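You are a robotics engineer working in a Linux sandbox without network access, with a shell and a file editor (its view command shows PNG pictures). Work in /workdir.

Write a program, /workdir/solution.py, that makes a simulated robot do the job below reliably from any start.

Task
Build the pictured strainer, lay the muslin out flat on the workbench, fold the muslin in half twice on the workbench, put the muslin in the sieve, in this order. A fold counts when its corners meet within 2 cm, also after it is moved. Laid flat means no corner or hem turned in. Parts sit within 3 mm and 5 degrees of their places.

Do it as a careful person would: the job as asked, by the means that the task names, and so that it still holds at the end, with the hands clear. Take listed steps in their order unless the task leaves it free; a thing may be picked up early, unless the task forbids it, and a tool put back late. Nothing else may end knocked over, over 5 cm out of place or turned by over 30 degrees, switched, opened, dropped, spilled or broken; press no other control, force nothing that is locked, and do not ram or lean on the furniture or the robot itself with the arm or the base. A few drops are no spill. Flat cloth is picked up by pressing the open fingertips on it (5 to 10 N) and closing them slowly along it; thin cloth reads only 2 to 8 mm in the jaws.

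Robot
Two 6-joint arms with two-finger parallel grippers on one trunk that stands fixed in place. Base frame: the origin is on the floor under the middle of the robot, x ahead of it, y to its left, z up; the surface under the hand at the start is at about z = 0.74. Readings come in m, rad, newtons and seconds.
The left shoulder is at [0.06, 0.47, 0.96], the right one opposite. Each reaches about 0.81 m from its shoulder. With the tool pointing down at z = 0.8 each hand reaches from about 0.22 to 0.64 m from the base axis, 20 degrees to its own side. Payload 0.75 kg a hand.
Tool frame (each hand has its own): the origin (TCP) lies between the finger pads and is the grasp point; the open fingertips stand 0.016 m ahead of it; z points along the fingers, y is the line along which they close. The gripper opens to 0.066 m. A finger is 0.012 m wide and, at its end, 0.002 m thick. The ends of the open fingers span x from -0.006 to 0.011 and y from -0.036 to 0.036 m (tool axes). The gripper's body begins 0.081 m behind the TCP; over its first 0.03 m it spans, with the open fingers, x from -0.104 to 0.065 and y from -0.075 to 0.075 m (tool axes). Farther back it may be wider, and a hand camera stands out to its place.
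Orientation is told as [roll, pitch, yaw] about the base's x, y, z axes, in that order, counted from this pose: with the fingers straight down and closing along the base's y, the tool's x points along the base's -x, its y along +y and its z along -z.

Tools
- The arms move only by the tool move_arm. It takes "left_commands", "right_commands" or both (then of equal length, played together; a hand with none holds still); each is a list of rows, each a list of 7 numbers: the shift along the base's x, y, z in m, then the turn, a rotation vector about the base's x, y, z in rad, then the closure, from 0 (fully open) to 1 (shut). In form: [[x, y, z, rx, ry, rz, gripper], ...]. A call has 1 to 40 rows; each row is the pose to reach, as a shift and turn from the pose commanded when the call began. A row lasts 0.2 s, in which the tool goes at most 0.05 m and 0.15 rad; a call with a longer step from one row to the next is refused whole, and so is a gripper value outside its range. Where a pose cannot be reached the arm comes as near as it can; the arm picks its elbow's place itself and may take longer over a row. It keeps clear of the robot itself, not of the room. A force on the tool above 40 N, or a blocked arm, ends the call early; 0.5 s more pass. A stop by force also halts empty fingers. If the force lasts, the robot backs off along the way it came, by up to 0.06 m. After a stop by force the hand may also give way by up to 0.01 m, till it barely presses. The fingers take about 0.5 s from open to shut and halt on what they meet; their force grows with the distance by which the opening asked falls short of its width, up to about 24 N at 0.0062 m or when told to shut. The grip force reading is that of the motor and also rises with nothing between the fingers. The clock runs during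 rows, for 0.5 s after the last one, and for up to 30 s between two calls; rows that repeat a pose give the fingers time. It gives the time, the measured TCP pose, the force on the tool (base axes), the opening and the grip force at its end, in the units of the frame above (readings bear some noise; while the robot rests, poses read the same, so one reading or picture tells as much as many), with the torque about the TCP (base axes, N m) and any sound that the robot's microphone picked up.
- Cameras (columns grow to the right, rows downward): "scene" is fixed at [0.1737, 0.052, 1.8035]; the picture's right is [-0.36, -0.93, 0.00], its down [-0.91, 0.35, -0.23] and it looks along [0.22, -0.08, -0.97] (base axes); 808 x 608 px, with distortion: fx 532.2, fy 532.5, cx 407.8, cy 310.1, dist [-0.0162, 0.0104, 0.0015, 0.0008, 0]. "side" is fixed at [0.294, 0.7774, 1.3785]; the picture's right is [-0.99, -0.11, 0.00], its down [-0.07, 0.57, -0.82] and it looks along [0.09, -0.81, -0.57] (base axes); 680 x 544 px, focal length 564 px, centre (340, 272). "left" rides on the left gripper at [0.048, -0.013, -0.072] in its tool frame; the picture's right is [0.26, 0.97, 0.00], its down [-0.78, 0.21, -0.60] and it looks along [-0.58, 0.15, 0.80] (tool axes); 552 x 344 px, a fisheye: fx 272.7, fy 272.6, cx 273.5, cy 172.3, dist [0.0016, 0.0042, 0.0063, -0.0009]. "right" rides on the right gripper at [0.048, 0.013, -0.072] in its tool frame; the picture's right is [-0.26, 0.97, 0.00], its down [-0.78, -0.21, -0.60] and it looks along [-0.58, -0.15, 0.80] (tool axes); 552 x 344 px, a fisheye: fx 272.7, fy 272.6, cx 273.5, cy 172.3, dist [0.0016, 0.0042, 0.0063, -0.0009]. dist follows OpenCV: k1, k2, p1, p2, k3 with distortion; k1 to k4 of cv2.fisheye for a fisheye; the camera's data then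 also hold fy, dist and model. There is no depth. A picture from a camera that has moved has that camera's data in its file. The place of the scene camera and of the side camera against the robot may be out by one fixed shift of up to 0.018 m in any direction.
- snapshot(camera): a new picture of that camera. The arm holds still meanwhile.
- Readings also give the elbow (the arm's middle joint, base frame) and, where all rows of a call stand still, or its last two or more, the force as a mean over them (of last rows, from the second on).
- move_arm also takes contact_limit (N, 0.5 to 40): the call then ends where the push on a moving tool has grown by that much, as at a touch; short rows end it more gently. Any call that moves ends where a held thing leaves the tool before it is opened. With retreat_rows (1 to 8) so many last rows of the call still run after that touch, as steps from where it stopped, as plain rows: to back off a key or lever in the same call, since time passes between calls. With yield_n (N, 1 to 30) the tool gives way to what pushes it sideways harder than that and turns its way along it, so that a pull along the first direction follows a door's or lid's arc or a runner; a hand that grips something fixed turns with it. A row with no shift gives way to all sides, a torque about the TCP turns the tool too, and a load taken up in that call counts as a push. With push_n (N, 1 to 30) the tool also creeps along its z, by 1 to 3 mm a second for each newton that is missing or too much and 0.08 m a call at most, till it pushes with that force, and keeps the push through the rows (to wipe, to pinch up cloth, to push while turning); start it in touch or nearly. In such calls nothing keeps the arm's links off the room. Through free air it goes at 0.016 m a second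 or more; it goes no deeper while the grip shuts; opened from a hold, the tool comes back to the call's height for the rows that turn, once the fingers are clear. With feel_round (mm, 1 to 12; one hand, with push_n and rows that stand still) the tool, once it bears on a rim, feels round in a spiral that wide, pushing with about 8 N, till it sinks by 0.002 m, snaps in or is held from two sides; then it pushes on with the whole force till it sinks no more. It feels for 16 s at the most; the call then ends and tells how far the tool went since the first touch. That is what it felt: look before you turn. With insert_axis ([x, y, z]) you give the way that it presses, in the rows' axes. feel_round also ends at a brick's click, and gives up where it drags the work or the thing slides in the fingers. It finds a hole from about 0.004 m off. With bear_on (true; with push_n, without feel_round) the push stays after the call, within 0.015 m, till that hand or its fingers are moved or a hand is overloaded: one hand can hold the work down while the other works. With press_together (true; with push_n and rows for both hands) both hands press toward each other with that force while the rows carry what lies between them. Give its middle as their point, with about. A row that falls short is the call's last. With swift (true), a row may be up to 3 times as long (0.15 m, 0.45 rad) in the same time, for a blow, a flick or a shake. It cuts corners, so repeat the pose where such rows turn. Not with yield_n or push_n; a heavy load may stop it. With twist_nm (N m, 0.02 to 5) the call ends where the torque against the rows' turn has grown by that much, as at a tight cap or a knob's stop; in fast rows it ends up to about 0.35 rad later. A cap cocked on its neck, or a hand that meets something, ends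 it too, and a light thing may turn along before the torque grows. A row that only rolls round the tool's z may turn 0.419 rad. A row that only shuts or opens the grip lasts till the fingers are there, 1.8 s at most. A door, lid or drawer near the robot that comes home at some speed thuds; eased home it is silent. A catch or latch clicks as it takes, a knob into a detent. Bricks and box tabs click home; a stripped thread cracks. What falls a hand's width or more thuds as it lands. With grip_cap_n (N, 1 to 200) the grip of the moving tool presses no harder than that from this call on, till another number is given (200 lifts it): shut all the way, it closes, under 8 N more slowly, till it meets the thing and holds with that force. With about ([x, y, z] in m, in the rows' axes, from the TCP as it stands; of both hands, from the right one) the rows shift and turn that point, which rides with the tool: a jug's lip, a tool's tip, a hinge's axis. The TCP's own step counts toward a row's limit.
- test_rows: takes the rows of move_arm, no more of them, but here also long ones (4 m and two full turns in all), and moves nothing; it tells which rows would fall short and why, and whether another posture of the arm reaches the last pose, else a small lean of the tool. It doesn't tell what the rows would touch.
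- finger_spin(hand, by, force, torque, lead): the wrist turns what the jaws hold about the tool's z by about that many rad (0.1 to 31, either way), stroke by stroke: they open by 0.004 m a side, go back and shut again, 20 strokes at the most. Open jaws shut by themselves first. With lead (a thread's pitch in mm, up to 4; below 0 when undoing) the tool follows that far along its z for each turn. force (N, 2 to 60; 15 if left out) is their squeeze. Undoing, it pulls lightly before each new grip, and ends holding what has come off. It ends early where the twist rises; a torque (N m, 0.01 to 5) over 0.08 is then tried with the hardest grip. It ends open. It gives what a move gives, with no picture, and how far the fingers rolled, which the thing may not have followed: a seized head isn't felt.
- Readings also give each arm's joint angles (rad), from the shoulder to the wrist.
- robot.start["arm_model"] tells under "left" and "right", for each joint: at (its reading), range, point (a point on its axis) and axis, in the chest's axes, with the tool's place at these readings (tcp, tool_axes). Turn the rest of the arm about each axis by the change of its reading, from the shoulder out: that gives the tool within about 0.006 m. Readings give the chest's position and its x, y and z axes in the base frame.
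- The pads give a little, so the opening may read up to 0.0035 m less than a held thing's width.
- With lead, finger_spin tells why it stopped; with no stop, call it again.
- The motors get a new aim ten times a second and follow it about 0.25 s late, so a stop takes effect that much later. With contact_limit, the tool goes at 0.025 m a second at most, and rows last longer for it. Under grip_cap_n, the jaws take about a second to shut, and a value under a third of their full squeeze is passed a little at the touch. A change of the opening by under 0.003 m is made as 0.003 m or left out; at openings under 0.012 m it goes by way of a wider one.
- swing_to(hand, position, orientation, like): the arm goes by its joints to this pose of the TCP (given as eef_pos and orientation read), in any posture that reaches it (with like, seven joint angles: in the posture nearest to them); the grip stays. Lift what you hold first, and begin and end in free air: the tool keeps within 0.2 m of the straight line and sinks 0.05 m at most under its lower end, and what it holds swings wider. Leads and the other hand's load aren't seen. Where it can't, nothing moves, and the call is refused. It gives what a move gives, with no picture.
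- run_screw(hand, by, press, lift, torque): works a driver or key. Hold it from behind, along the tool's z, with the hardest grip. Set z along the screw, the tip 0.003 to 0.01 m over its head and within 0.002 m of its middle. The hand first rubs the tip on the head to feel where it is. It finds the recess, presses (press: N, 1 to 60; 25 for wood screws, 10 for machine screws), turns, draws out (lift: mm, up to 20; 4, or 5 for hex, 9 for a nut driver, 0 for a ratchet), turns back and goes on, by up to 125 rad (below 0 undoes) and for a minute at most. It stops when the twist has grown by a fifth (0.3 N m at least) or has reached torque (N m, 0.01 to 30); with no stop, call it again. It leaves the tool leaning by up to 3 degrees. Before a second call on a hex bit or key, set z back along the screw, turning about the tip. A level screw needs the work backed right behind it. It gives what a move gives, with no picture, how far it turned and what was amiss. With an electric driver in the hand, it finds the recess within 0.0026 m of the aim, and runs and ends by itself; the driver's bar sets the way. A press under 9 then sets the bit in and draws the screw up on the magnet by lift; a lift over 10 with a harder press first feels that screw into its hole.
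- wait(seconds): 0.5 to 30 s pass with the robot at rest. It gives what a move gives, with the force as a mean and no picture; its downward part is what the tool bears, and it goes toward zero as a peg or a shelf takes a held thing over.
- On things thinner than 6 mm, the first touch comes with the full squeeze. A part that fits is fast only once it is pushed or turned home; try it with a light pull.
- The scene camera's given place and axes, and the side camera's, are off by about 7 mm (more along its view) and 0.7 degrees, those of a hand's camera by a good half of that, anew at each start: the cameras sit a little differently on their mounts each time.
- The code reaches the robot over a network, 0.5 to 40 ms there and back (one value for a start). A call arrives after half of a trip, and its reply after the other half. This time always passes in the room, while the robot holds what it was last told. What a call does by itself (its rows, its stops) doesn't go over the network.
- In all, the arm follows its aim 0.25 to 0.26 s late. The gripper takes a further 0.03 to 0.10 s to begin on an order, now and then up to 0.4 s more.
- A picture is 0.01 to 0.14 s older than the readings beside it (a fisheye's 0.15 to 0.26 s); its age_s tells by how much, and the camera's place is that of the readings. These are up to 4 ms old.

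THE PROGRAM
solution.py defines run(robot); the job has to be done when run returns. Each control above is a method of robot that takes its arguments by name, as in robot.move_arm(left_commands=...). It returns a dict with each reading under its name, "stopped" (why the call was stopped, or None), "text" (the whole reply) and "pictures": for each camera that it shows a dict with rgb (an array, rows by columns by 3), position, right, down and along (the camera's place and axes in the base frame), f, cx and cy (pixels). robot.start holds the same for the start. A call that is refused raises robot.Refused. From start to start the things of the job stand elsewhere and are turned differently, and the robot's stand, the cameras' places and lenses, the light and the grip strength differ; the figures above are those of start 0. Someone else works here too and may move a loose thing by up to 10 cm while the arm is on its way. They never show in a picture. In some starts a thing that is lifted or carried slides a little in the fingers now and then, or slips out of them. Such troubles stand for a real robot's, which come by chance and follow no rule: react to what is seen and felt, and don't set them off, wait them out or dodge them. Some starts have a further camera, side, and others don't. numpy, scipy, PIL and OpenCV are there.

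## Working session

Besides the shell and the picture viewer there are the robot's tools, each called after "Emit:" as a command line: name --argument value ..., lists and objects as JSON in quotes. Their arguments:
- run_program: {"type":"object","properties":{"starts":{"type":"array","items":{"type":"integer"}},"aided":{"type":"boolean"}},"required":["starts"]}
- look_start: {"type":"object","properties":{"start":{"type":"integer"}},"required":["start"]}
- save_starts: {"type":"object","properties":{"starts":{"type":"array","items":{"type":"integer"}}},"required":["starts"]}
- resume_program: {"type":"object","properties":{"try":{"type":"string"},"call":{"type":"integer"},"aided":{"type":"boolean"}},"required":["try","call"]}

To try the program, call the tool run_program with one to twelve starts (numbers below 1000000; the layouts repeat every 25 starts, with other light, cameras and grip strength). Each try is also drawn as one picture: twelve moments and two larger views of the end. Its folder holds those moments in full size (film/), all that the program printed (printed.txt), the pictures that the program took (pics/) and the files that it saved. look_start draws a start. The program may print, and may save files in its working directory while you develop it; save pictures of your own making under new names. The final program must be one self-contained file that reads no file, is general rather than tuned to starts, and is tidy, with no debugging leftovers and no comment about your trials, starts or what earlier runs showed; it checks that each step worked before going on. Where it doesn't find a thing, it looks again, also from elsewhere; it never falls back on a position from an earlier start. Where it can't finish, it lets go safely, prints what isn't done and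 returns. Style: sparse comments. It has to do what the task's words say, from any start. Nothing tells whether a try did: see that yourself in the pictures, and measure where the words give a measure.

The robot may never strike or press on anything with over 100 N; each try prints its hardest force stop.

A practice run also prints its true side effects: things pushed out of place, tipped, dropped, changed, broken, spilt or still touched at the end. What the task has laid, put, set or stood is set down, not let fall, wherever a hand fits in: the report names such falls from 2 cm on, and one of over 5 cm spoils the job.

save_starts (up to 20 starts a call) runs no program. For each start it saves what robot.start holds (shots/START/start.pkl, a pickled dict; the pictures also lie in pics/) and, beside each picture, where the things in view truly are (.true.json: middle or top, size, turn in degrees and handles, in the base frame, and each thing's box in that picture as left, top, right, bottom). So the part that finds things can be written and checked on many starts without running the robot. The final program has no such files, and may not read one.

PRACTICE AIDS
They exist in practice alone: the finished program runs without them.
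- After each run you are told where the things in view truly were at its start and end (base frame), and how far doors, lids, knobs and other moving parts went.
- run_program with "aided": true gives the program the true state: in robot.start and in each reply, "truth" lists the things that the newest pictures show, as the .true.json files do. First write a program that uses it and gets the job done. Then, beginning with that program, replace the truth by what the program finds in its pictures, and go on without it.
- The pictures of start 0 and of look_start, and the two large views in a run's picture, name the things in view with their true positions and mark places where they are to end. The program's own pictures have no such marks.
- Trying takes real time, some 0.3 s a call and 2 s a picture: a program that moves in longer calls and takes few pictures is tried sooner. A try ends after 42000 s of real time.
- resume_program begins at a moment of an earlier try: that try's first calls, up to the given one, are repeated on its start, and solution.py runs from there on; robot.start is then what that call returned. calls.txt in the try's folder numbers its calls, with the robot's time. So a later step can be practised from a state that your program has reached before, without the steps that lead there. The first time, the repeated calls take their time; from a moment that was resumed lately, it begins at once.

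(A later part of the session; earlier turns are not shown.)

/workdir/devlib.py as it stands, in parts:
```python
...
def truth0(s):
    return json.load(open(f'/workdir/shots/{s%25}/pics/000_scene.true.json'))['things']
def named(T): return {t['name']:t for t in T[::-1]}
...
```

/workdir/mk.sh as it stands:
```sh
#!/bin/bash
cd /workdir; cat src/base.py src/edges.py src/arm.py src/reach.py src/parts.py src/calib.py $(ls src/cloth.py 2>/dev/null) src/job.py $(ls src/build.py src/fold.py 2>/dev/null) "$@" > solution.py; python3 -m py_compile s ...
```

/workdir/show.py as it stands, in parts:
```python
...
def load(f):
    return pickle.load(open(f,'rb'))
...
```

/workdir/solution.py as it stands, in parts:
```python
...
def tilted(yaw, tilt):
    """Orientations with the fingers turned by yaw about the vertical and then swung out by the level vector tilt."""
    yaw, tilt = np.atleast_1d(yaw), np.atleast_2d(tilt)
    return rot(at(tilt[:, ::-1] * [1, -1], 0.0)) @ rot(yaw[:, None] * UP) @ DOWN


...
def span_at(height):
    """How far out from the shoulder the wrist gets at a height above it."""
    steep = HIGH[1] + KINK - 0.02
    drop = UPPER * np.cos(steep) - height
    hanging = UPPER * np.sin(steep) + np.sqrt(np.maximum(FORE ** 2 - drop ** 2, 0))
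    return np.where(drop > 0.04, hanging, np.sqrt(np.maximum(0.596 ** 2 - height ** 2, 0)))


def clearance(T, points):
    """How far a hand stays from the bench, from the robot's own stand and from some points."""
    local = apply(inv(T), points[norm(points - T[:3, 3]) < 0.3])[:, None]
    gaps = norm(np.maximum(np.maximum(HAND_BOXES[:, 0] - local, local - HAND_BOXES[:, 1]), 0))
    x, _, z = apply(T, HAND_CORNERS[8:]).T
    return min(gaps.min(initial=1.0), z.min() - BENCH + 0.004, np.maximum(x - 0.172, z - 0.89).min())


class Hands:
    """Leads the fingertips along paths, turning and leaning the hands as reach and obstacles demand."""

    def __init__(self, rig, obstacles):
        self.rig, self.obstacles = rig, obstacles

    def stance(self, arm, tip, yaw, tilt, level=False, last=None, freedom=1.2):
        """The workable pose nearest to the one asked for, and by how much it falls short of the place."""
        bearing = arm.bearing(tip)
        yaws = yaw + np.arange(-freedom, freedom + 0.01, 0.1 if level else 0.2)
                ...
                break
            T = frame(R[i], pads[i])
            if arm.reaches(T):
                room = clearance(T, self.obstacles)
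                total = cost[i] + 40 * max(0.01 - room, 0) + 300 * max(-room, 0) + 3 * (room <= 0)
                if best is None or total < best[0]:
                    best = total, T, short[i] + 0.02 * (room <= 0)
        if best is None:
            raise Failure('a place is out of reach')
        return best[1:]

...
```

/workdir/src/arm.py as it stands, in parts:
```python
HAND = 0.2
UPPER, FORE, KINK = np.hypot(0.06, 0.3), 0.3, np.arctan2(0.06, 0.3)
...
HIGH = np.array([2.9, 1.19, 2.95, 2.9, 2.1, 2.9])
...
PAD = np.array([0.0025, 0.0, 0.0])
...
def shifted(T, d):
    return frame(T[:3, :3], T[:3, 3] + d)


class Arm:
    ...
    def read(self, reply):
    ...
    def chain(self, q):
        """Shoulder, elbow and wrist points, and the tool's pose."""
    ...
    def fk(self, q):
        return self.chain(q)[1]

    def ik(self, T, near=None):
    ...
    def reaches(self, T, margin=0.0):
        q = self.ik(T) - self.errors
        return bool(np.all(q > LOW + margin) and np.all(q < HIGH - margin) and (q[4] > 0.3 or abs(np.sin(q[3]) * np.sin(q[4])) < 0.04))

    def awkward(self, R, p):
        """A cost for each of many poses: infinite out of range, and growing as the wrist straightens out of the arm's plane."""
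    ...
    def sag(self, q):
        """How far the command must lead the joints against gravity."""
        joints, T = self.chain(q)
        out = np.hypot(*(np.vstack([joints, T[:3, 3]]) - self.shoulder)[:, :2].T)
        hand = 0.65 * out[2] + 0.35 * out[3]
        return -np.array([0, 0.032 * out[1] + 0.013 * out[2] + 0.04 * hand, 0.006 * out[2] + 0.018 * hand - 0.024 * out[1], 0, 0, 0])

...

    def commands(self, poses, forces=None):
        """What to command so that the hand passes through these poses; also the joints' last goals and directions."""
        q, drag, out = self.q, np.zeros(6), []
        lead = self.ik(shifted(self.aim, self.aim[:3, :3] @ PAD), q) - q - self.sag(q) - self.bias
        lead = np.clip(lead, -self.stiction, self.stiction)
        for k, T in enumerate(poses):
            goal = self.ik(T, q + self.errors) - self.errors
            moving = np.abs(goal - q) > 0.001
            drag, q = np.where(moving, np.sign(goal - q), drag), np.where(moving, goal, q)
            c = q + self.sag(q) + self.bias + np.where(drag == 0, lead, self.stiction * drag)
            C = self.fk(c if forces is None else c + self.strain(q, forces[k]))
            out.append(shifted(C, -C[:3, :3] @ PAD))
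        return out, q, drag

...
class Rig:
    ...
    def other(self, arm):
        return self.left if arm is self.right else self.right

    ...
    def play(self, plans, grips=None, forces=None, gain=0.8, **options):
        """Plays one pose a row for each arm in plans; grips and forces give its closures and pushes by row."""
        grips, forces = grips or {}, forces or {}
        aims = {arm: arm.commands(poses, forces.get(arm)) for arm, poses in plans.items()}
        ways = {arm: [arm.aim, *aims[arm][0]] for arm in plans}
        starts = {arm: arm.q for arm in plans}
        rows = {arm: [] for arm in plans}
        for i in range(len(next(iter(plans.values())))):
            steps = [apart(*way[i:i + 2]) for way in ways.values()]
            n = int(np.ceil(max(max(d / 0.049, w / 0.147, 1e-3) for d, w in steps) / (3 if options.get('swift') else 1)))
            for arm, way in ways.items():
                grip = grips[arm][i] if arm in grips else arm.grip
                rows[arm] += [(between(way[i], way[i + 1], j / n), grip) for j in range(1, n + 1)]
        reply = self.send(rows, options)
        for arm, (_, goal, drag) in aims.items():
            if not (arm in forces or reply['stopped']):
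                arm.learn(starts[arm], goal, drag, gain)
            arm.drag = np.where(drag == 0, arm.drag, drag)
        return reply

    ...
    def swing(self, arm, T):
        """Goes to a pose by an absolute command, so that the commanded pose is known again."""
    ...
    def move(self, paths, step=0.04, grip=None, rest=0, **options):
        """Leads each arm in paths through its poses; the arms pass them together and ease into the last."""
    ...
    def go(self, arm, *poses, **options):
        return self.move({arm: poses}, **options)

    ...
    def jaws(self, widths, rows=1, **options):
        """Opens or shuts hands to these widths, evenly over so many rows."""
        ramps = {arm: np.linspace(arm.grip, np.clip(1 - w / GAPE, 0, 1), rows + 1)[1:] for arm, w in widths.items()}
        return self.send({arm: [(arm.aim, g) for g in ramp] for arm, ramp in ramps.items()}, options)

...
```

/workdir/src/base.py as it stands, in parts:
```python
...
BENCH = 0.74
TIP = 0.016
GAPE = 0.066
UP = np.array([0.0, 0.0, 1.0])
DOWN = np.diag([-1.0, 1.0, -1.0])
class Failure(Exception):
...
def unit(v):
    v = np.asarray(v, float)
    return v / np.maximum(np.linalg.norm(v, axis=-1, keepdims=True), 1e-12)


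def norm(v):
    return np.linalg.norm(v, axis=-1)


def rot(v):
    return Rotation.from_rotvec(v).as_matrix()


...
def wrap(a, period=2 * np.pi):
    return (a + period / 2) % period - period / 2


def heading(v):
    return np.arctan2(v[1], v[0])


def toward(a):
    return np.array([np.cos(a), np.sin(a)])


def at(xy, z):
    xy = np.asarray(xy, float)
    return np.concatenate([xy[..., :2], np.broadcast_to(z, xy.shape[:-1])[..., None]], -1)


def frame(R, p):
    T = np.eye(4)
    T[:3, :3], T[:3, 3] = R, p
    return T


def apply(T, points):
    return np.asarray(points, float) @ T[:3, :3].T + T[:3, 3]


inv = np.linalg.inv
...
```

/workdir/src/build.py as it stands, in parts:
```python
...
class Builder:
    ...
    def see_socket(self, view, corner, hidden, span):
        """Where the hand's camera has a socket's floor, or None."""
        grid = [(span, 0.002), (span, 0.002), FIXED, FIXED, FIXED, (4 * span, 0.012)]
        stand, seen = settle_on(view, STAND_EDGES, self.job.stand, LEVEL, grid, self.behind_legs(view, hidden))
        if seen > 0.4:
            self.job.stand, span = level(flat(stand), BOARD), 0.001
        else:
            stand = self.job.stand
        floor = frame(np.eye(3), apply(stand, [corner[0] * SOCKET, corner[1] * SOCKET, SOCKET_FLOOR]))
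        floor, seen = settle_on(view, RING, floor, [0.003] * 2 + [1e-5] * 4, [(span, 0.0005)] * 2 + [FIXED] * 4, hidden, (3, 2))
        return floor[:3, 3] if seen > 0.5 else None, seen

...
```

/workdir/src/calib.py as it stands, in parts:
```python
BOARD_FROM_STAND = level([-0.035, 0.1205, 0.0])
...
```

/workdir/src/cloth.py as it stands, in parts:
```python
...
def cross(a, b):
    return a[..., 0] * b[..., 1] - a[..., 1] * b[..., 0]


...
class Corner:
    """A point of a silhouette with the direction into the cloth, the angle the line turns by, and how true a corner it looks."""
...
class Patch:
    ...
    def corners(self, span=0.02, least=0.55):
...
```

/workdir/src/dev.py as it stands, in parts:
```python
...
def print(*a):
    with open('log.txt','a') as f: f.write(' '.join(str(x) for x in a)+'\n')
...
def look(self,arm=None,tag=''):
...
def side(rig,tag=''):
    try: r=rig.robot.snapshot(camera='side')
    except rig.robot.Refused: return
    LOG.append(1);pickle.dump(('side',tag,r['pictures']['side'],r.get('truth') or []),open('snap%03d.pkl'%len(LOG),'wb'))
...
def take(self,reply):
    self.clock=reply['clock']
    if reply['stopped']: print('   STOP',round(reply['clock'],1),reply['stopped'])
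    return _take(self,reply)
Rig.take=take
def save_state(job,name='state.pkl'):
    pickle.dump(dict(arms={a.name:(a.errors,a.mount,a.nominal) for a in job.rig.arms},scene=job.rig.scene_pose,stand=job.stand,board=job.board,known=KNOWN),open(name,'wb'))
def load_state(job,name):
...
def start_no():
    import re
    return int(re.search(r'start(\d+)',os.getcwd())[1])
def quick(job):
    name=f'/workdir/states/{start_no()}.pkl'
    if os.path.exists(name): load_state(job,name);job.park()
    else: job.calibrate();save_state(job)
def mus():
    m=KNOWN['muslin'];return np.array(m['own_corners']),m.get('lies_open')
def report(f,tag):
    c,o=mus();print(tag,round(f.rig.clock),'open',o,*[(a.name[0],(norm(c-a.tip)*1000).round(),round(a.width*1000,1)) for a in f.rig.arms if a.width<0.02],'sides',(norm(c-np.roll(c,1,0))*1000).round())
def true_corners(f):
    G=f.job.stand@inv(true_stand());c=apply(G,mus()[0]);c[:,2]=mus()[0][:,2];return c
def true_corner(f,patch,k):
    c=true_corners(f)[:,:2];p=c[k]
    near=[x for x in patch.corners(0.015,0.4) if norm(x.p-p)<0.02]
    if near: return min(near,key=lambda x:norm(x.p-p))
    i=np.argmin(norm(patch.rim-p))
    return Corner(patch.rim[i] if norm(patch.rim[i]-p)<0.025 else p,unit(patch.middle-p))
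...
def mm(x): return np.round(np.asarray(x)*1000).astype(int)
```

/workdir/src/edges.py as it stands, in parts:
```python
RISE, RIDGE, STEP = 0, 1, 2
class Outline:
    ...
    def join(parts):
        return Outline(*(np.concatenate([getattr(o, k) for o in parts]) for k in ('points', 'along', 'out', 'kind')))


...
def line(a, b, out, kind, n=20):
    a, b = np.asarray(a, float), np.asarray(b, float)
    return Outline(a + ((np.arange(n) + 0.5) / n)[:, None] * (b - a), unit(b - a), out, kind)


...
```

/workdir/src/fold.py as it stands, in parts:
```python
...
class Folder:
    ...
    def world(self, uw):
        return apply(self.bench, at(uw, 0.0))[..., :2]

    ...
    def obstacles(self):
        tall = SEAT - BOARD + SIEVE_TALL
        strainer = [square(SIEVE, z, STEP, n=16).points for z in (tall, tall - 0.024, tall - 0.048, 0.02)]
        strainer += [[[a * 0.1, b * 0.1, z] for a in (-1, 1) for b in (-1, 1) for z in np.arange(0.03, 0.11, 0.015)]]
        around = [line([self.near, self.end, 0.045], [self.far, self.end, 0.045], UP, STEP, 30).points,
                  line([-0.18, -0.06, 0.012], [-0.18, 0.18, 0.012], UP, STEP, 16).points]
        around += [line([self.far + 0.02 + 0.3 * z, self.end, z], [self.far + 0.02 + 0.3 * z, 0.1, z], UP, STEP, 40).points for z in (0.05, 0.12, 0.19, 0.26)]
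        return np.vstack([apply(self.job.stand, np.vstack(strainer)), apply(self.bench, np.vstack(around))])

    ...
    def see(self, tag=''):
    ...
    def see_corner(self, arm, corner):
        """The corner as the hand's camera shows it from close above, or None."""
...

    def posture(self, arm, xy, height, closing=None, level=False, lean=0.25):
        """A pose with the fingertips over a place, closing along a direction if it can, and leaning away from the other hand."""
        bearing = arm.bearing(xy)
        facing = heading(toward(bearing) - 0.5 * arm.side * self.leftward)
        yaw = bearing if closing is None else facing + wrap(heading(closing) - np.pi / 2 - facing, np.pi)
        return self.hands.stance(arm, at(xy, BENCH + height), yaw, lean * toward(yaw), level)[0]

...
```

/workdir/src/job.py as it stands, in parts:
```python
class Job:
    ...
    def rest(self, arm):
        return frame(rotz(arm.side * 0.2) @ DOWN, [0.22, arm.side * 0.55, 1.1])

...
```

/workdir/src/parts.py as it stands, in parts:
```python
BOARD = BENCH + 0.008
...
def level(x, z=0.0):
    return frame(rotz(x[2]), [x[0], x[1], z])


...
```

```bash
cd /workdir && python3 - <<'E'
p='src/arm.py';s=open(p).read()
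s=s.replace('''                if reply['stopped']:
                    arm.aim, arm.synced = arm.told, False
''','''                if reply['stopped']:
                    arm.aim, arm.synced = arm.told, False
                elif arm.name + ' hand out of reach' in reply['text']:
                    arm.lose_aim()
''')
s=s.replace('''    def commands(self''','''    def lose_aim(self):
        """After a row fell short the commanded pose can only be guessed from the joints."""
        C = self.fk(self.q + self.sag(self.q) + self.bias + 0.5 * self.stiction * self.drag)
        self.aim, self.synced = shifted(C, -C[:3, :3] @ PAD), False

    def commands(self''')
s=s.replace("if not (arm in forces or reply['stopped']):","if arm.synced and arm not in forces:")
open(p,'w').write(s)
p='src/build.py';s=open(p).read()
s=s.replace("if seen > 0.5 else None, seen","if seen > 0.35 else None, seen")
open(p,'w').write(s)
p='src/dev.py';s=open(p).read()
s=s.replace("""    if reply['stopped']: print('   STOP',round(reply['clock'],1),reply['stopped'])""","""    import re,sys
    where=[]
    fr=sys._getframe(1)
    while fr: where.append(fr.f_code.co_name);fr=fr.f_back
    where='<'.join(w for w in where if w not in('send','play','move','go','travel','run','<module>'))[:28]
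    if reply['stopped']: print('   STOP',round(reply['clock'],1),where,reply['stopped'][8:70])
    for m in re.findall(r'(\\w+) hand out of reach[^(]*\\(([^)]*)',reply['text']): print('   SHORT',round(reply['clock'],1),where,m[0],m[1][:70])""")
open(p,'w').write(s)
E
cat > src/reach.py <<'E'


# The hand as boxes in the tool's frame: fingers, knuckles, rail, both camera mounts and wrist.
HAND_BOXES = np.array([[[-0.011, -0.024, -0.025], [0.011, 0.024, -0.005]], [[-0.022, -0.05, -0.081], [0.022, 0.05, -0.03]],
                       [[-0.037, -0.075, -0.115], [0.037, 0.075, -0.081]], [[0.0, -0.028, -0.1], [0.066, 0.028, -0.06]],
                       [[-0.108, -0.03, -0.14], [0.0, 0.03, -0.078]], [[-0.04, -0.045, -0.24], [0.04, 0.045, -0.115]]])
HAND_CORNERS = np.array([[box[i, 0], box[j, 1], box[k, 2]] for box in HAND_BOXES for i in (0, 1) for j in (0, 1) for k in (0, 1)])
HAND_POINTS = np.vstack([np.stack(np.meshgrid(*(np.linspace(a, b, int((b - a) / 0.035) + 2) for a, b in box.T)), -1).reshape(-1, 3)
                         for box in HAND_BOXES])


def tilted(yaw, tilt):
    """Orientations with the fingers turned by yaw about the vertical and then swung out by the level vector tilt."""
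    yaw, tilt = np.atleast_1d(yaw), np.atleast_2d(tilt)
    return rot(at(tilt[:, ::-1] * [1, -1], 0.0)) @ rot(yaw[:, None] * UP) @ DOWN


def yaw_and_tilt(T):
    tilt = unit(T[:2, 2]) * np.arccos(np.clip(-T[2, 2], -1, 1))
    return heading(DOWN @ tilted(0.0, tilt)[0].T @ -T[:3, 0]), tilt


def tip_of(T):
    return apply(T, [0, 0, TIP])


def span_at(height):
    """How far out from the shoulder the wrist gets at a height above it."""
    steep = HIGH[1] + KINK - 0.02
    drop = UPPER * np.cos(steep) - height
    hanging = UPPER * np.sin(steep) + np.sqrt(np.maximum(FORE ** 2 - drop ** 2, 0))
    return np.where(drop > 0.04, hanging, np.sqrt(np.maximum(0.596 ** 2 - height ** 2, 0)))


def gap_to(T, points):
    local = apply(inv(T), points[norm(points - T[:3, 3]) < 0.3])[:, None]
    beyond = np.maximum(HAND_BOXES[:, 0] - local, local - HAND_BOXES[:, 1])
    return (norm(np.maximum(beyond, 0)) + np.minimum(beyond.max(-1), 0)).min(initial=1.0)


def clearance(T, points):
    """How far a hand stays from the bench, from the robot's own stand and from some points."""
    x, _, z = apply(T, HAND_CORNERS[8:]).T
    return min(gap_to(T, points), z.min() - BENCH + 0.004, np.maximum(x - 0.172, z - 0.89).min())


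def forearm(arm, T):
    elbow, wrist = arm.chain(arm.ik(T))[0][1:]
    return elbow + np.linspace(0, 1, 9)[:, None] * (wrist - elbow)


def arms_gap(arm, T, other, S):
    if norm(T[:3, 3] - S[:3, 3]) > 0.5:
        return 1.0
    mine, its = forearm(arm, T), forearm(other, S)
    return min(gap_to(T, apply(S, HAND_POINTS)), gap_to(T, its) - 0.04, gap_to(S, mine) - 0.04, norm(mine[:, None] - its).min() - 0.08)


class Wish:
    """A place for the fingertips with the yaw and tilt that would suit best; level keeps the closing line level."""

    def __init__(self, tip, yaw, tilt, level=False, last=None, freedom=1.2):
        self.tip, self.yaw, self.tilt, self.level, self.last, self.freedom = tip, yaw, np.asarray(tilt, float), level, last, freedom


class Hands:
    """Leads the fingertips along paths, turning and leaning the hands as reach and obstacles demand."""

    def __init__(self, rig, obstacles):
        self.rig, self.obstacles = rig, obstacles

    def options(self, arm, wish):
        """Poses for a wish with their costs and shortfalls, the cheapest first."""
        bearing, yaw, tilt = arm.bearing(wish.tip), wish.yaw, wish.tilt
        step = 0.1 if wish.level else 0.2
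        yaws = yaw + step * np.arange(-int(wish.freedom / step), int(wish.freedom / step) + 1)
        yaws = np.r_[yaws[np.abs(yaws - bearing) < 2.8], [bearing] * int(abs(yaw - bearing) < wish.freedom)]
        if wish.level:
            yaws, leans = (g.ravel() for g in np.meshgrid(yaws, np.arange(-0.95, 0.96, 0.05)))
            tilts = toward(yaws).T * leans[:, None]
        else:
            tilts = [lean * toward(bearing + np.arange(-1.2, 1.21, 0.2)).T for lean in np.arange(0.1, 1.7, 0.1)]
            tilts += [tilt + r * toward(np.arange(8) * np.pi / 4).T for r in (0.1, 0.25)]
            tilts = np.vstack([tilt, [0, 0], *tilts] + ([wish.last[1]] if wish.last else []))
            yaws, tilts = np.repeat(yaws, len(tilts)), np.tile(tilts, (len(yaws), 1))
        R = tilted(yaws, tilts)
        pads = wish.tip - TIP * R[:, :, 2] + 0.005 * np.abs(R[:, 2, :1]) * UP
        wrist = pads - R @ (PAD + [0, 0, HAND]) - arm.shoulder
        short = np.maximum(norm(wrist[:, :2]) - span_at(wrist[:, 2]), 0)
        pads -= short[:, None] * at(unit(wrist[:, :2]), 0.0)
        cost = np.abs(yaws - yaw) + norm(tilts - tilt) + 100 * short + arm.awkward(R, pads)
        if wish.last:
            cost += 0.5 * np.abs(yaws - wish.last[0]) + 0.7 * norm(tilts - wish.last[1])
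        return [(cost[i], frame(R[i], pads[i]), short[i]) for i in np.argsort(cost)[:250] if np.isfinite(cost[i])]

    def pick(self, arm, options, beside, weight):
        """The best option, given where the other hand is: its cost, pose, shortfall and room."""
        best = None
        for cost, T, short in options:
            if best and cost > best[0]:
                break
            if arm.reaches(T):
                room = clearance(T, self.obstacles)
                cost += 40 * max(0.012 - room, 0) + 300 * max(-room, 0) + 3 * (room <= 0)
                if beside is not None and (best is None or cost < best[0]):
                    gap = arms_gap(arm, T, self.rig.other(arm), beside)
                    cost, room = cost + weight * max(0.016 - gap, 0), min(room, gap)
                if best is None or cost < best[0]:
                    best = cost, T, short, room
        if best is None:
            raise Failure('a place is out of reach')
        return best

    def stances(self, wishes, strict=False):
        """Poses for one or both hands that keep clear of things and of each other."""
        options = {arm: self.options(arm, wish) for arm, wish in wishes.items()}
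        poses = {arm: arm.pose for arm in self.rig.arms if arm not in wishes}
        for weight in (0, 8, 25, 200) if len(wishes) > 1 else (200,):
            picks = {}
            for arm in wishes:
                picks[arm] = self.pick(arm, options[arm], poses.get(self.rig.other(arm)), weight)
                poses[arm] = picks[arm][1]
            if arms_gap(self.rig.left, poses[self.rig.left], self.rig.right, poses[self.rig.right]) > 0.014:
                break
        self.cost = sum(pick[0] for pick in picks.values())
        if strict and any(short > 0.003 or room < 0.001 for _, _, short, room in picks.values()):
            raise Failure('a place is out of reach')
        return {arm: poses[arm] for arm in wishes}

    def route(self, routes, starts=None):
        """Each route lists places for the fingertips and ends in a pose; gives poses in which the hands turn evenly on the way."""
        starts = starts or {arm: arm.pose for arm in routes}
        places = {arm: np.array([tip_of(starts[arm]), *way, tip_of(T)]) for arm, (way, T) in routes.items()}
        marks = np.r_[0, np.cumsum(np.max([norm(np.diff(p, axis=0)) for p in places.values()], 0) + 1e-6)]
        times = np.concatenate([np.linspace(a, b, int(np.ceil((b - a) / 0.04)) + 1)[1:] for a, b in zip(marks, marks[1:])])[:-1]

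        def attitude(arm, T):
            yaw, tilt = yaw_and_tilt(T)
            return np.r_[arm.bearing(T[:3, 3]) + wrap(yaw - arm.bearing(T[:3, 3])), tilt]

        ends = {arm: (attitude(arm, starts[arm]), attitude(arm, T)) for arm, (_, T) in routes.items()}
        paths = {arm: [starts[arm]] for arm in routes}
        for t in times:
            share, wishes = np.clip(1.4 * t / marks[-1] - 0.15, 0, 1), {}
            for arm, (first, final) in ends.items():
                now, last = first + share * (final - first), attitude(arm, paths[arm][-1])
                tip = np.array([np.interp(t, marks, c) for c in places[arm].T])
                wishes[arm] = Wish(tip, now[0], now[1:], last=(last[0], last[1:]))
            for arm, T in self.stances(wishes).items():
                paths[arm].append(T)
        return {arm: [*path[1:], routes[arm][1]] for arm, path in paths.items()}

    def travel(self, routes, step=0.04, **options):
        return self.rig.move(self.route(routes), step, **options)
E
python3 - <<'E'
s=open('/workdir/src/fold.py').read()
a=s.index('    def posture');
s=s[:a]+'''    def wish(self, arm, xy, height, closing=None, level=False, lean=0.25):
        """Fingertips over a place, closing along a direction, and leaning away from the other hand."""
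        bearing = arm.bearing(xy)
        facing = heading(toward(bearing) - 0.5 * arm.side * self.leftward)
        yaw = bearing if closing is None else facing + wrap(heading(closing) - np.pi / 2 - facing, np.pi)
        return Wish(at(xy, BENCH + height), yaw, lean * toward(yaw), level)

    def visit(self, poses, height=0.07, **options):
        """Takes empty hands to poses, over the top of whatever is in the way."""
        routes = {}
        for arm, T in poses.items():
            a, b = arm.tip, tip_of(T)
            path = self.local(a + np.linspace(0, 1, 20)[:, None] * (b - a))
            z = BENCH + (0.22 if np.any((path[:, 1] > -0.15) & (path[:, 0] > -0.2)) and norm(b - a) > 0.06 else height)
            routes[arm] = [at(a, max(a[2], z)), at(b, max(b[2], z))], T
        return self.hands.travel(routes, 0.048, **options)

    def withdraw(self, *arms):
        spots = {self.left: self.world([-0.27, 0.03]), self.right: self.world([-0.17, -0.6])}
        poses = self.hands.stances({arm: self.wish(arm, spots[arm], 0.25) for arm in arms})
        self.visit(poses, 0.1)
        for arm in arms:
            if not arm.synced:
                self.rig.swing(arm, poses[arm])

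    def aim(self, T, corner, depth):
        """T shifted to where the inner finger is to press near a corner, and the closing line into the cloth."""
        e = T[:2, 1] * np.sign(T[:2, 1] @ corner.inward + 1e-9)
        return shifted(T, at(corner.p + depth * unit(corner.inward + e) - tip_of(T)[:2], 0.0)), at(e, 0.0)

    def grasps(self, corners, closing, depth, most=0.8):
        wishes = {}
        for arm, c in corners.items():
            turn = 0.0 if closing is None else np.clip(wrap(heading(closing) - heading(c.inward), np.pi), -most, most)
            wishes[arm] = self.wish(arm, c.p + 0.5 * depth * c.inward, 0, toward(heading(c.inward) + turn), True)
        return {arm: self.aim(T, corners[arm], depth) for arm, T in self.hands.stances(wishes, True).items()}

    def pinch(self, corners, closing, depth=0.03, spare=0.008, follow=1.0, force=7.0, roll=0.0, look=True):
        """Pinches a corner with each hand; gives the hands that hold cloth."""
        rig, gap = self.rig, depth + spare
        grasps = self.grasps(corners, closing, depth)
        self.visit({arm: shifted(T, 0.03 * UP - 0.02 * at(T[:2, 2], 0.0) - gap / 2 * e) for arm, (T, e) in grasps.items()}, grip=0.2)
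        for arm, corner in corners.items():
            T, e = grasps[arm] = self.aim(grasps[arm][0], (look and self.see_corner(arm, corner)) or corner, depth)
            R = rot(-roll * np.cross(UP, e)) @ T[:3, :3]
            grasps[arm] = frame(R, tip_of(T) - TIP * R[:, 2]), e
        self.e = {**self.e, **{arm: e for arm, (T, e) in grasps.items()}}
        rig.move({arm: [shifted(T, 0.02 * UP - gap / 2 * e), shifted(T, 0.004 * UP - gap / 2 * e)] for arm, (T, e) in grasps.items()}, 0.02, grip=1 - gap / GAPE)
        push = np.r_[0, 0.5, np.ones(9), 0.3][:, None] * -force * UP
        shut = np.r_[0, 0, 0, np.linspace(0, 1, 7)[1:], 1, 1, 1]
        rig.play({arm: [shifted(T, (follow * s - 1) * gap / 2 * e) for s in shut] for arm, (T, e) in grasps.items()},
                 {arm: 1 - (1 - shut) * gap / GAPE for arm in grasps}, {arm: push for arm in grasps})
        if any(arm.grip < 1 for arm in grasps):
            rig.jaws({arm: 0 for arm in grasps}, 2)
        self.pinched = {arm: arm.p - T[:3, 3] - (follow - 1) * gap / 2 * e for arm, (T, e) in grasps.items()}
        return [arm for arm in grasps if arm.width > 0.0008]

    def lead(self, starts, way, track, closing, step=0.04, **options):
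        """Leads each hand along a track of distances from its start along a way, and heights."""
        d, h = track[-1]
        ends = self.hands.stances({arm: self.wish(arm, p + d * way, h, closing, h < 0.03) for arm, p in starts.items()})
        return self.hands.travel({arm: ([at(p + d * way, BENCH + h) for d, h in track[:-1]], ends[arm]) for arm, p in starts.items()}, step, **options)

    def hoist(self, places, height, closing):
        """Lifts the held cloth to hang over some places, and lets it come to rest."""
        ends = self.hands.stances({arm: self.wish(arm, p, height, closing) for arm, p in places.items()})
        self.hands.travel({arm: ([at(arm.tip, BENCH + 0.03), at(0.7 * arm.tip[:2] + 0.3 * p, BENCH + 0.75 * height)], ends[arm])
                           for arm, p in places.items()}, 0.035, rest=3)
        return all(arm.width > 0.0008 for arm in places)

    def lay(self, ends, way, length, drag=0.03, height=0.004):
        """Draws hanging cloth out on the bench along a way, until the hands are at their ends."""
        if not self.hoist({arm: p - (length + drag) * way for arm, p in ends.items()}, length + 0.025, way):
            return False
        self.see('hang');side(self.rig);report(self, 'hang')
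        self.lead(ends, way, [(-length - drag + 0.01, length + 0.003), (-length + 0.015, length - 0.025), (-0.3 * length, 0.33 * length),
                              (-0.02, 0.015 + 0.6 * height), (0, height)], way, 0.03)
        return all(arm.width > 0.0008 for arm in ends)
'''
s=s.replace("""        around = [""","""        around = [line([-0.161, -0.03, z], [-0.161, 0.15, z], UP, STEP, 10).points for z in (0.05, 0.09, 0.125) if not getattr(self.job, 'built', 0)] + [""")
open('/workdir/src/fold.py','w').write(s)
E
cat > src/exp12.py <<'E'

def release(f,arms,kind):
    rig=f.rig;P={a:a.pose for a in arms};E={a:unit(at(P[a][:2,1]*np.sign(P[a][:2,1]@f.e[a][:2]),0.0)) for a in arms}
    def rows(track,press=None):
        rig.play({a:[shifted(P[a],-o*E[a]+z*UP) for o,z,w in track] for a in arms},{a:[1-w/GAPE for o,z,w in track] for a in arms},
                 None if press is None else {a:-np.array(press)[:,None]*UP for a in arms},gain=0)
    if kind=='open': rows([(.004,0,.024),(.008,0,.024),(.008,0,.024),(.012,.01,.024),(.015,.04,.024)])

def roll_off(f,ends,inward,lean=0.75):
    rig=f.rig;W={}
    for a in ends:
        y=yaw_and_tilt(a.pose)[0];n=inward[a];y=y+wrap(heading(n)-np.pi/2-y,np.pi)
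        W[a]=Wish(at(ends[a],BENCH+0.012),y,lean*n)
    P=f.hands.stances(W)
    print('roll',[(a.name[0],round(yaw_and_tilt(T)[0]-W[a].yaw,2),round(yaw_and_tilt(T)[1]@inward[a],2)) for a,T in P.items()])
    rig.move({a:[T] for a,T in P.items()},0.03)
    rig.jaws({a:0.014 for a in P},2)
    rig.move({a:[shifted(T,at(-0.025*inward[a],0.004)),shifted(T,at(-0.03*inward[a],0.04))] for a,T in P.items()},0.02)

def flatten(f,kind):
    L,R=f.rig.arms
    for it in range(3):
        patch=f.see('state');report(f,'state')
        if mus()[1]>0.88: return True
        c=true_corners(f)[:,:2]
        a=int(np.argmin(norm(c-f.home))) if it else 2
        b=min(((a+1)%4,(a-1)%4),key=lambda k:f.local(c[k])@[1,0.5]) if it else 3
        cs={L:true_corner(f,patch,a),R:true_corner(f,patch,b)}
        for depth in (0.026,0.032,0.038):
            held=f.pinch(cs,f.ahead,depth,follow=0.0,roll=0.04)
            print('  pinch',[(x.name[0],round(x.width*1000,1),mm(f.pinched[x])) for x in cs])
            cs={x:k for x,k in cs.items() if x not in held}
            if not cs: break
            release(f,list(cs),'open')
        ends={L:f.home,R:f.home-(f.side-0.018)*f.leftward}
        f.lay(ends,-f.ahead,f.side-0.012,height=0.015)
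        if kind=='roll': roll_off(f,ends,{L:unit(f.ahead-f.leftward),R:unit(f.ahead+f.leftward)})
        else: release(f,(L,R),'open')
        f.rig.move({x:[shifted(x.pose,0.01*UP)] for x in (L,R)},grip=0.0)
        nums=[f.rig.look(x,'laid').number for x in (L,R)]
        f.withdraw(L,R);f.see('x');print('LAID',kind,nums,mm(mus()[0][[a,b],2]-BENCH))
    f.see('state');report(f,'state')
    return mus()[1]>0.8

VARS=[(.032,.006,1,0),(.032,.006,0,0),(.032,.006,-1,0),(.022,.008,0,.06),(.022,.008,1,.06),(.04,-.008,0,0),(.032,.006,1,.06),(.032,.006,0,.06)]
def run(robot):
    job=Job(robot);rig=job.rig;n=[16,20,14,11,5,2].index(start_no())
    quick(job)
    f=Folder(job);L,R=rig.arms
    f.home=f.world([-0.185,-0.2])
    f.withdraw(L,R)
    if not flatten(f,['roll','open'][n%2]): return
    spots=[(2,0),(3,0),(2,.5),(1,.5),(0,.5),(2,.25),(1,.72),(2,.75),(1,.28),(0,.72),(0,.28),(2,0),(3,0)]
    for i,(k,t) in enumerate(spots):
        patch=f.see('cycle');c=true_corners(f)[:,:2]
        loc=f.local(c);c=c[[int(np.argmax(loc@d)) for d in ([-1,1],[-1,-1],[1,-1],[1,1])]]
        a,b=c[k],c[(k+1)%4];p=a+t*(b-a);nn=toward(heading(b-a)+np.pi/2) if t else unit(c[k-2]-a)
        corner=Corner(patch.rim[np.argmin(norm(patch.rim-p)+(3*np.abs((patch.rim-p)@unit(b-a)) if t else 0))],nn)
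        v=(i+3*n)%8;depth,spare,follow,roll=VARS[v]
        try: f.pinch({R:corner},None,depth,spare,follow,7.0,roll,look=t==0)
        except Failure as e: print('skip',i);continue
        w=R.width;P=R.pose
        rig.go(R,shifted(P,0.025*UP),step=0.015);w2=R.width;num=rig.look(R,'pinched').number
        rig.go(R,shifted(P,0.004*UP-(1-follow)*0*f.e[R]+(1-follow)*(depth+spare)/2*f.e[R]),step=0.015)
        release(f,[R],'open');rig.look(R,'after')
        print('CYC',v,'corner' if t==0 else 'hem',round(w*1000,1),round(w2*1000,1),mm(f.pinched[R]),num)
        f.withdraw(R)
E
./mk.sh src/dev.py src/exp12.py && cat > fake.py <<'E'
from devlib import *
import time
for _f in ('build','fold'): exec(open(f'/workdir/src/{_f}.py').read())
class RB:
    def __init__(s,n): s.start=pickle.load(open(f'shots/{n}/start.pkl','rb'))
def fake(n):
    job=Job(RB(n));T=named(truth0(n));st=T['drip stand'];job.stand=level([*st['centre'][:2],np.radians(wrap(st['yaw']+90,90))],BOARD);job.board=job.stand@BOARD_FROM_STAND
    job.built=True
    for a in job.rig.arms: a.q=a.ik(job.rest(a))
    return job,T
E
cat > t24.py <<'E'
from fake import *
for n in (16,20,14,11,5,2):
    job,T=fake(n);job.built=False
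    f=Folder(job);L,R=job.rig.arms;c=np.array(T['muslin']['own_corners'])[:,:2];m=c.mean(0)
    t=time.time()
    try:
        g=f.grasps({L:Corner(c[2],unit(m-c[2])),R:Corner(c[3],unit(m-c[3]))},f.ahead,.026)
        print(n,[(np.round(yaw_and_tilt(P)[0],2),yaw_and_tilt(P)[1].round(2)) for P,e in g.values()],round(arms_gap(L,g[L][0],R,g[R][0]),3),round(time.time()-t,2))
    except Failure as e: print(n,e)
E
python3 t24.py
```

```text
16 [(np.float64(-1.54), array([ 0.02, -0.65])), (np.float64(0.93), array([0.15, 0.2 ]))] 0.014 0.01
20 [(np.float64(-1.61), array([-0.01, -0.25])), (np.float64(1.22), array([0.09, 0.23]))] 0.0 0.01
14 a place is out of reach
11 a place is out of reach
5 [(np.float64(-1.59), array([-0.01, -0.4 ])), (np.float64(2.29), array([-0.33,  0.38]))] 0.009 0.04
2 [(np.float64(-1.62), array([-0.02, -0.4 ])), (np.float64(2.21), array([-0.24,  0.32]))] 0.013 0.03
```

```bash
cd /workdir && python3 - <<'E'
p='src/reach.py';s=open(p).read()
s=s.replace('''        yaws = np.r_[yaws[np.abs(yaws - bearing) < 2.8], [bearing] * int(abs(yaw - bearing) < wish.freedom)]
''','''        yaws = np.r_[yaws, [bearing] * int(abs(yaw - bearing) < wish.freedom), *[yaws + a for a in (-np.pi, np.pi) if wish.flip]]
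        yaws = yaws[np.abs(yaws - bearing) < 2.8]
''')
s=s.replace("cost = np.abs(yaws - yaw) + norm","cost = np.abs(wrap(yaws - yaw, np.pi)) + 0.6 * (np.abs(yaws - yaw) > np.pi / 2) + norm")
s=s.replace('''freedom=1.2):
        self.tip, self.yaw, self.tilt, self.level, self.last, self.freedom = tip, yaw, np.asarray(tilt, float), level, last, freedom''','''freedom=1.2, flip=False):
        self.tip, self.yaw, self.tilt = tip, yaw, np.asarray(tilt, float)
        self.level, self.last, self.freedom, self.flip = level, last, freedom, flip''')
s=s.replace('''                    gap = arms_gap(arm, T, self.rig.other(arm), beside)
                    cost, room = cost + weight * max(0.016 - gap, 0), min(room, gap)
''','''                    cost += weight * max(0.018 - arms_gap(arm, T, self.rig.other(arm), beside), 0)
''')
s=s.replace('''            if arms_gap(self.rig.left, poses[self.rig.left], self.rig.right, poses[self.rig.right]) > 0.014:
                break''','''            gap = arms_gap(self.rig.left, poses[self.rig.left], self.rig.right, poses[self.rig.right])
            if gap > 0.015:
                break''')
s=s.replace("if strict and any(short > 0.003 or room < 0.001 for _, _, short, room in picks.values()):","self.why = gap, [p[2:] for p in picks.values()]\n        if strict and (gap < 0.008 or any(short > 0.003 or room < 0.001 for _, _, short, room in picks.values())):")
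s=s.replace("[:250]","[:400]")
open(p,'w').write(s)
p='src/fold.py';s=open(p).read()
s=s.replace("toward(heading(c.inward) + turn), True)\n","toward(heading(c.inward) + turn), True)\n            wishes[arm].flip = True\n")
s=s.replace('''        return Wish(at(xy''','''        if arm.width < 0.012 and arm.grip == 1 and closing is not None:
            now = arm.bearing(arm.p) + wrap(yaw_and_tilt(arm.pose)[0] - arm.bearing(arm.p))
            return Wish(at(xy, BENCH + height), now + wrap(yaw - now, np.pi), lean * toward(yaw), level)
        return Wish(at(xy''')
open(p,'w').write(s)
E
sed -i 's/except Failure as e: print(n,e)/except Failure as e: print(n,e,f.hands.why)/' t24.py; python3 t24.py
```

```text
16 [(np.float64(-1.54), array([ 0.02, -0.65])), (np.float64(0.93), array([0.15, 0.2 ]))] 0.014 0.01
20 [(np.float64(-1.61), array([-0.01, -0.25])), (np.float64(1.22), array([0.09, 0.23]))] 0.0 0.01
14 [(np.float64(-1.07), array([ 0.29, -0.53])), (np.float64(2.14), array([-0.4 ,  0.63]))] 0.016 0.13
11 [(np.float64(-1.7), array([-0.03, -0.2 ])), (np.float64(1.85), array([-0.18,  0.63]))] 0.01 0.17
5 [(np.float64(-1.59), array([-0.01, -0.4 ])), (np.float64(2.29), array([-0.33,  0.38]))] 0.009 0.05
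2 [(np.float64(-1.62), array([-0.02, -0.45])), (np.float64(2.21), array([-0.21,  0.28]))] 0.016 0.04
```

```bash
cd /workdir && python3 - <<'E'
p='src/fold.py';s=open(p).read()
s=s.replace("self.wish(arm, c.p + 0.5 * depth * c.inward, 0,","self.wish(arm, c.p + depth * toward(heading(c.inward) + turn / 2), 0,")
open(p,'w').write(s)
E
python3 t24.py; ./mk.sh src/dev.py src/exp12.py
```

```text
16 [(np.float64(-1.44), array([ 0.09, -0.64])), (np.float64(0.93), array([0.18, 0.24]))] 0.02 0.02
20 [(np.float64(-1.91), array([-0.08, -0.24])), (np.float64(1.22), array([0.09, 0.23]))] 0.019 0.05
14 [(np.float64(-0.77), array([ 0.54, -0.52])), (np.float64(2.14), array([-0.38,  0.59]))] 0.027 0.2
11 [(np.float64(-1.7), array([-0.01, -0.1 ])), (np.float64(1.85), array([-0.22,  0.77]))] 0.02 0.27
5 [(np.float64(-1.59), array([-0.01, -0.4 ])), (np.float64(2.29), array([-0.36,  0.41]))] 0.016 0.07
2 [(np.float64(-1.62), array([-0.02, -0.45])), (np.float64(2.21), array([-0.27,  0.36]))] 0.025 0.05
```

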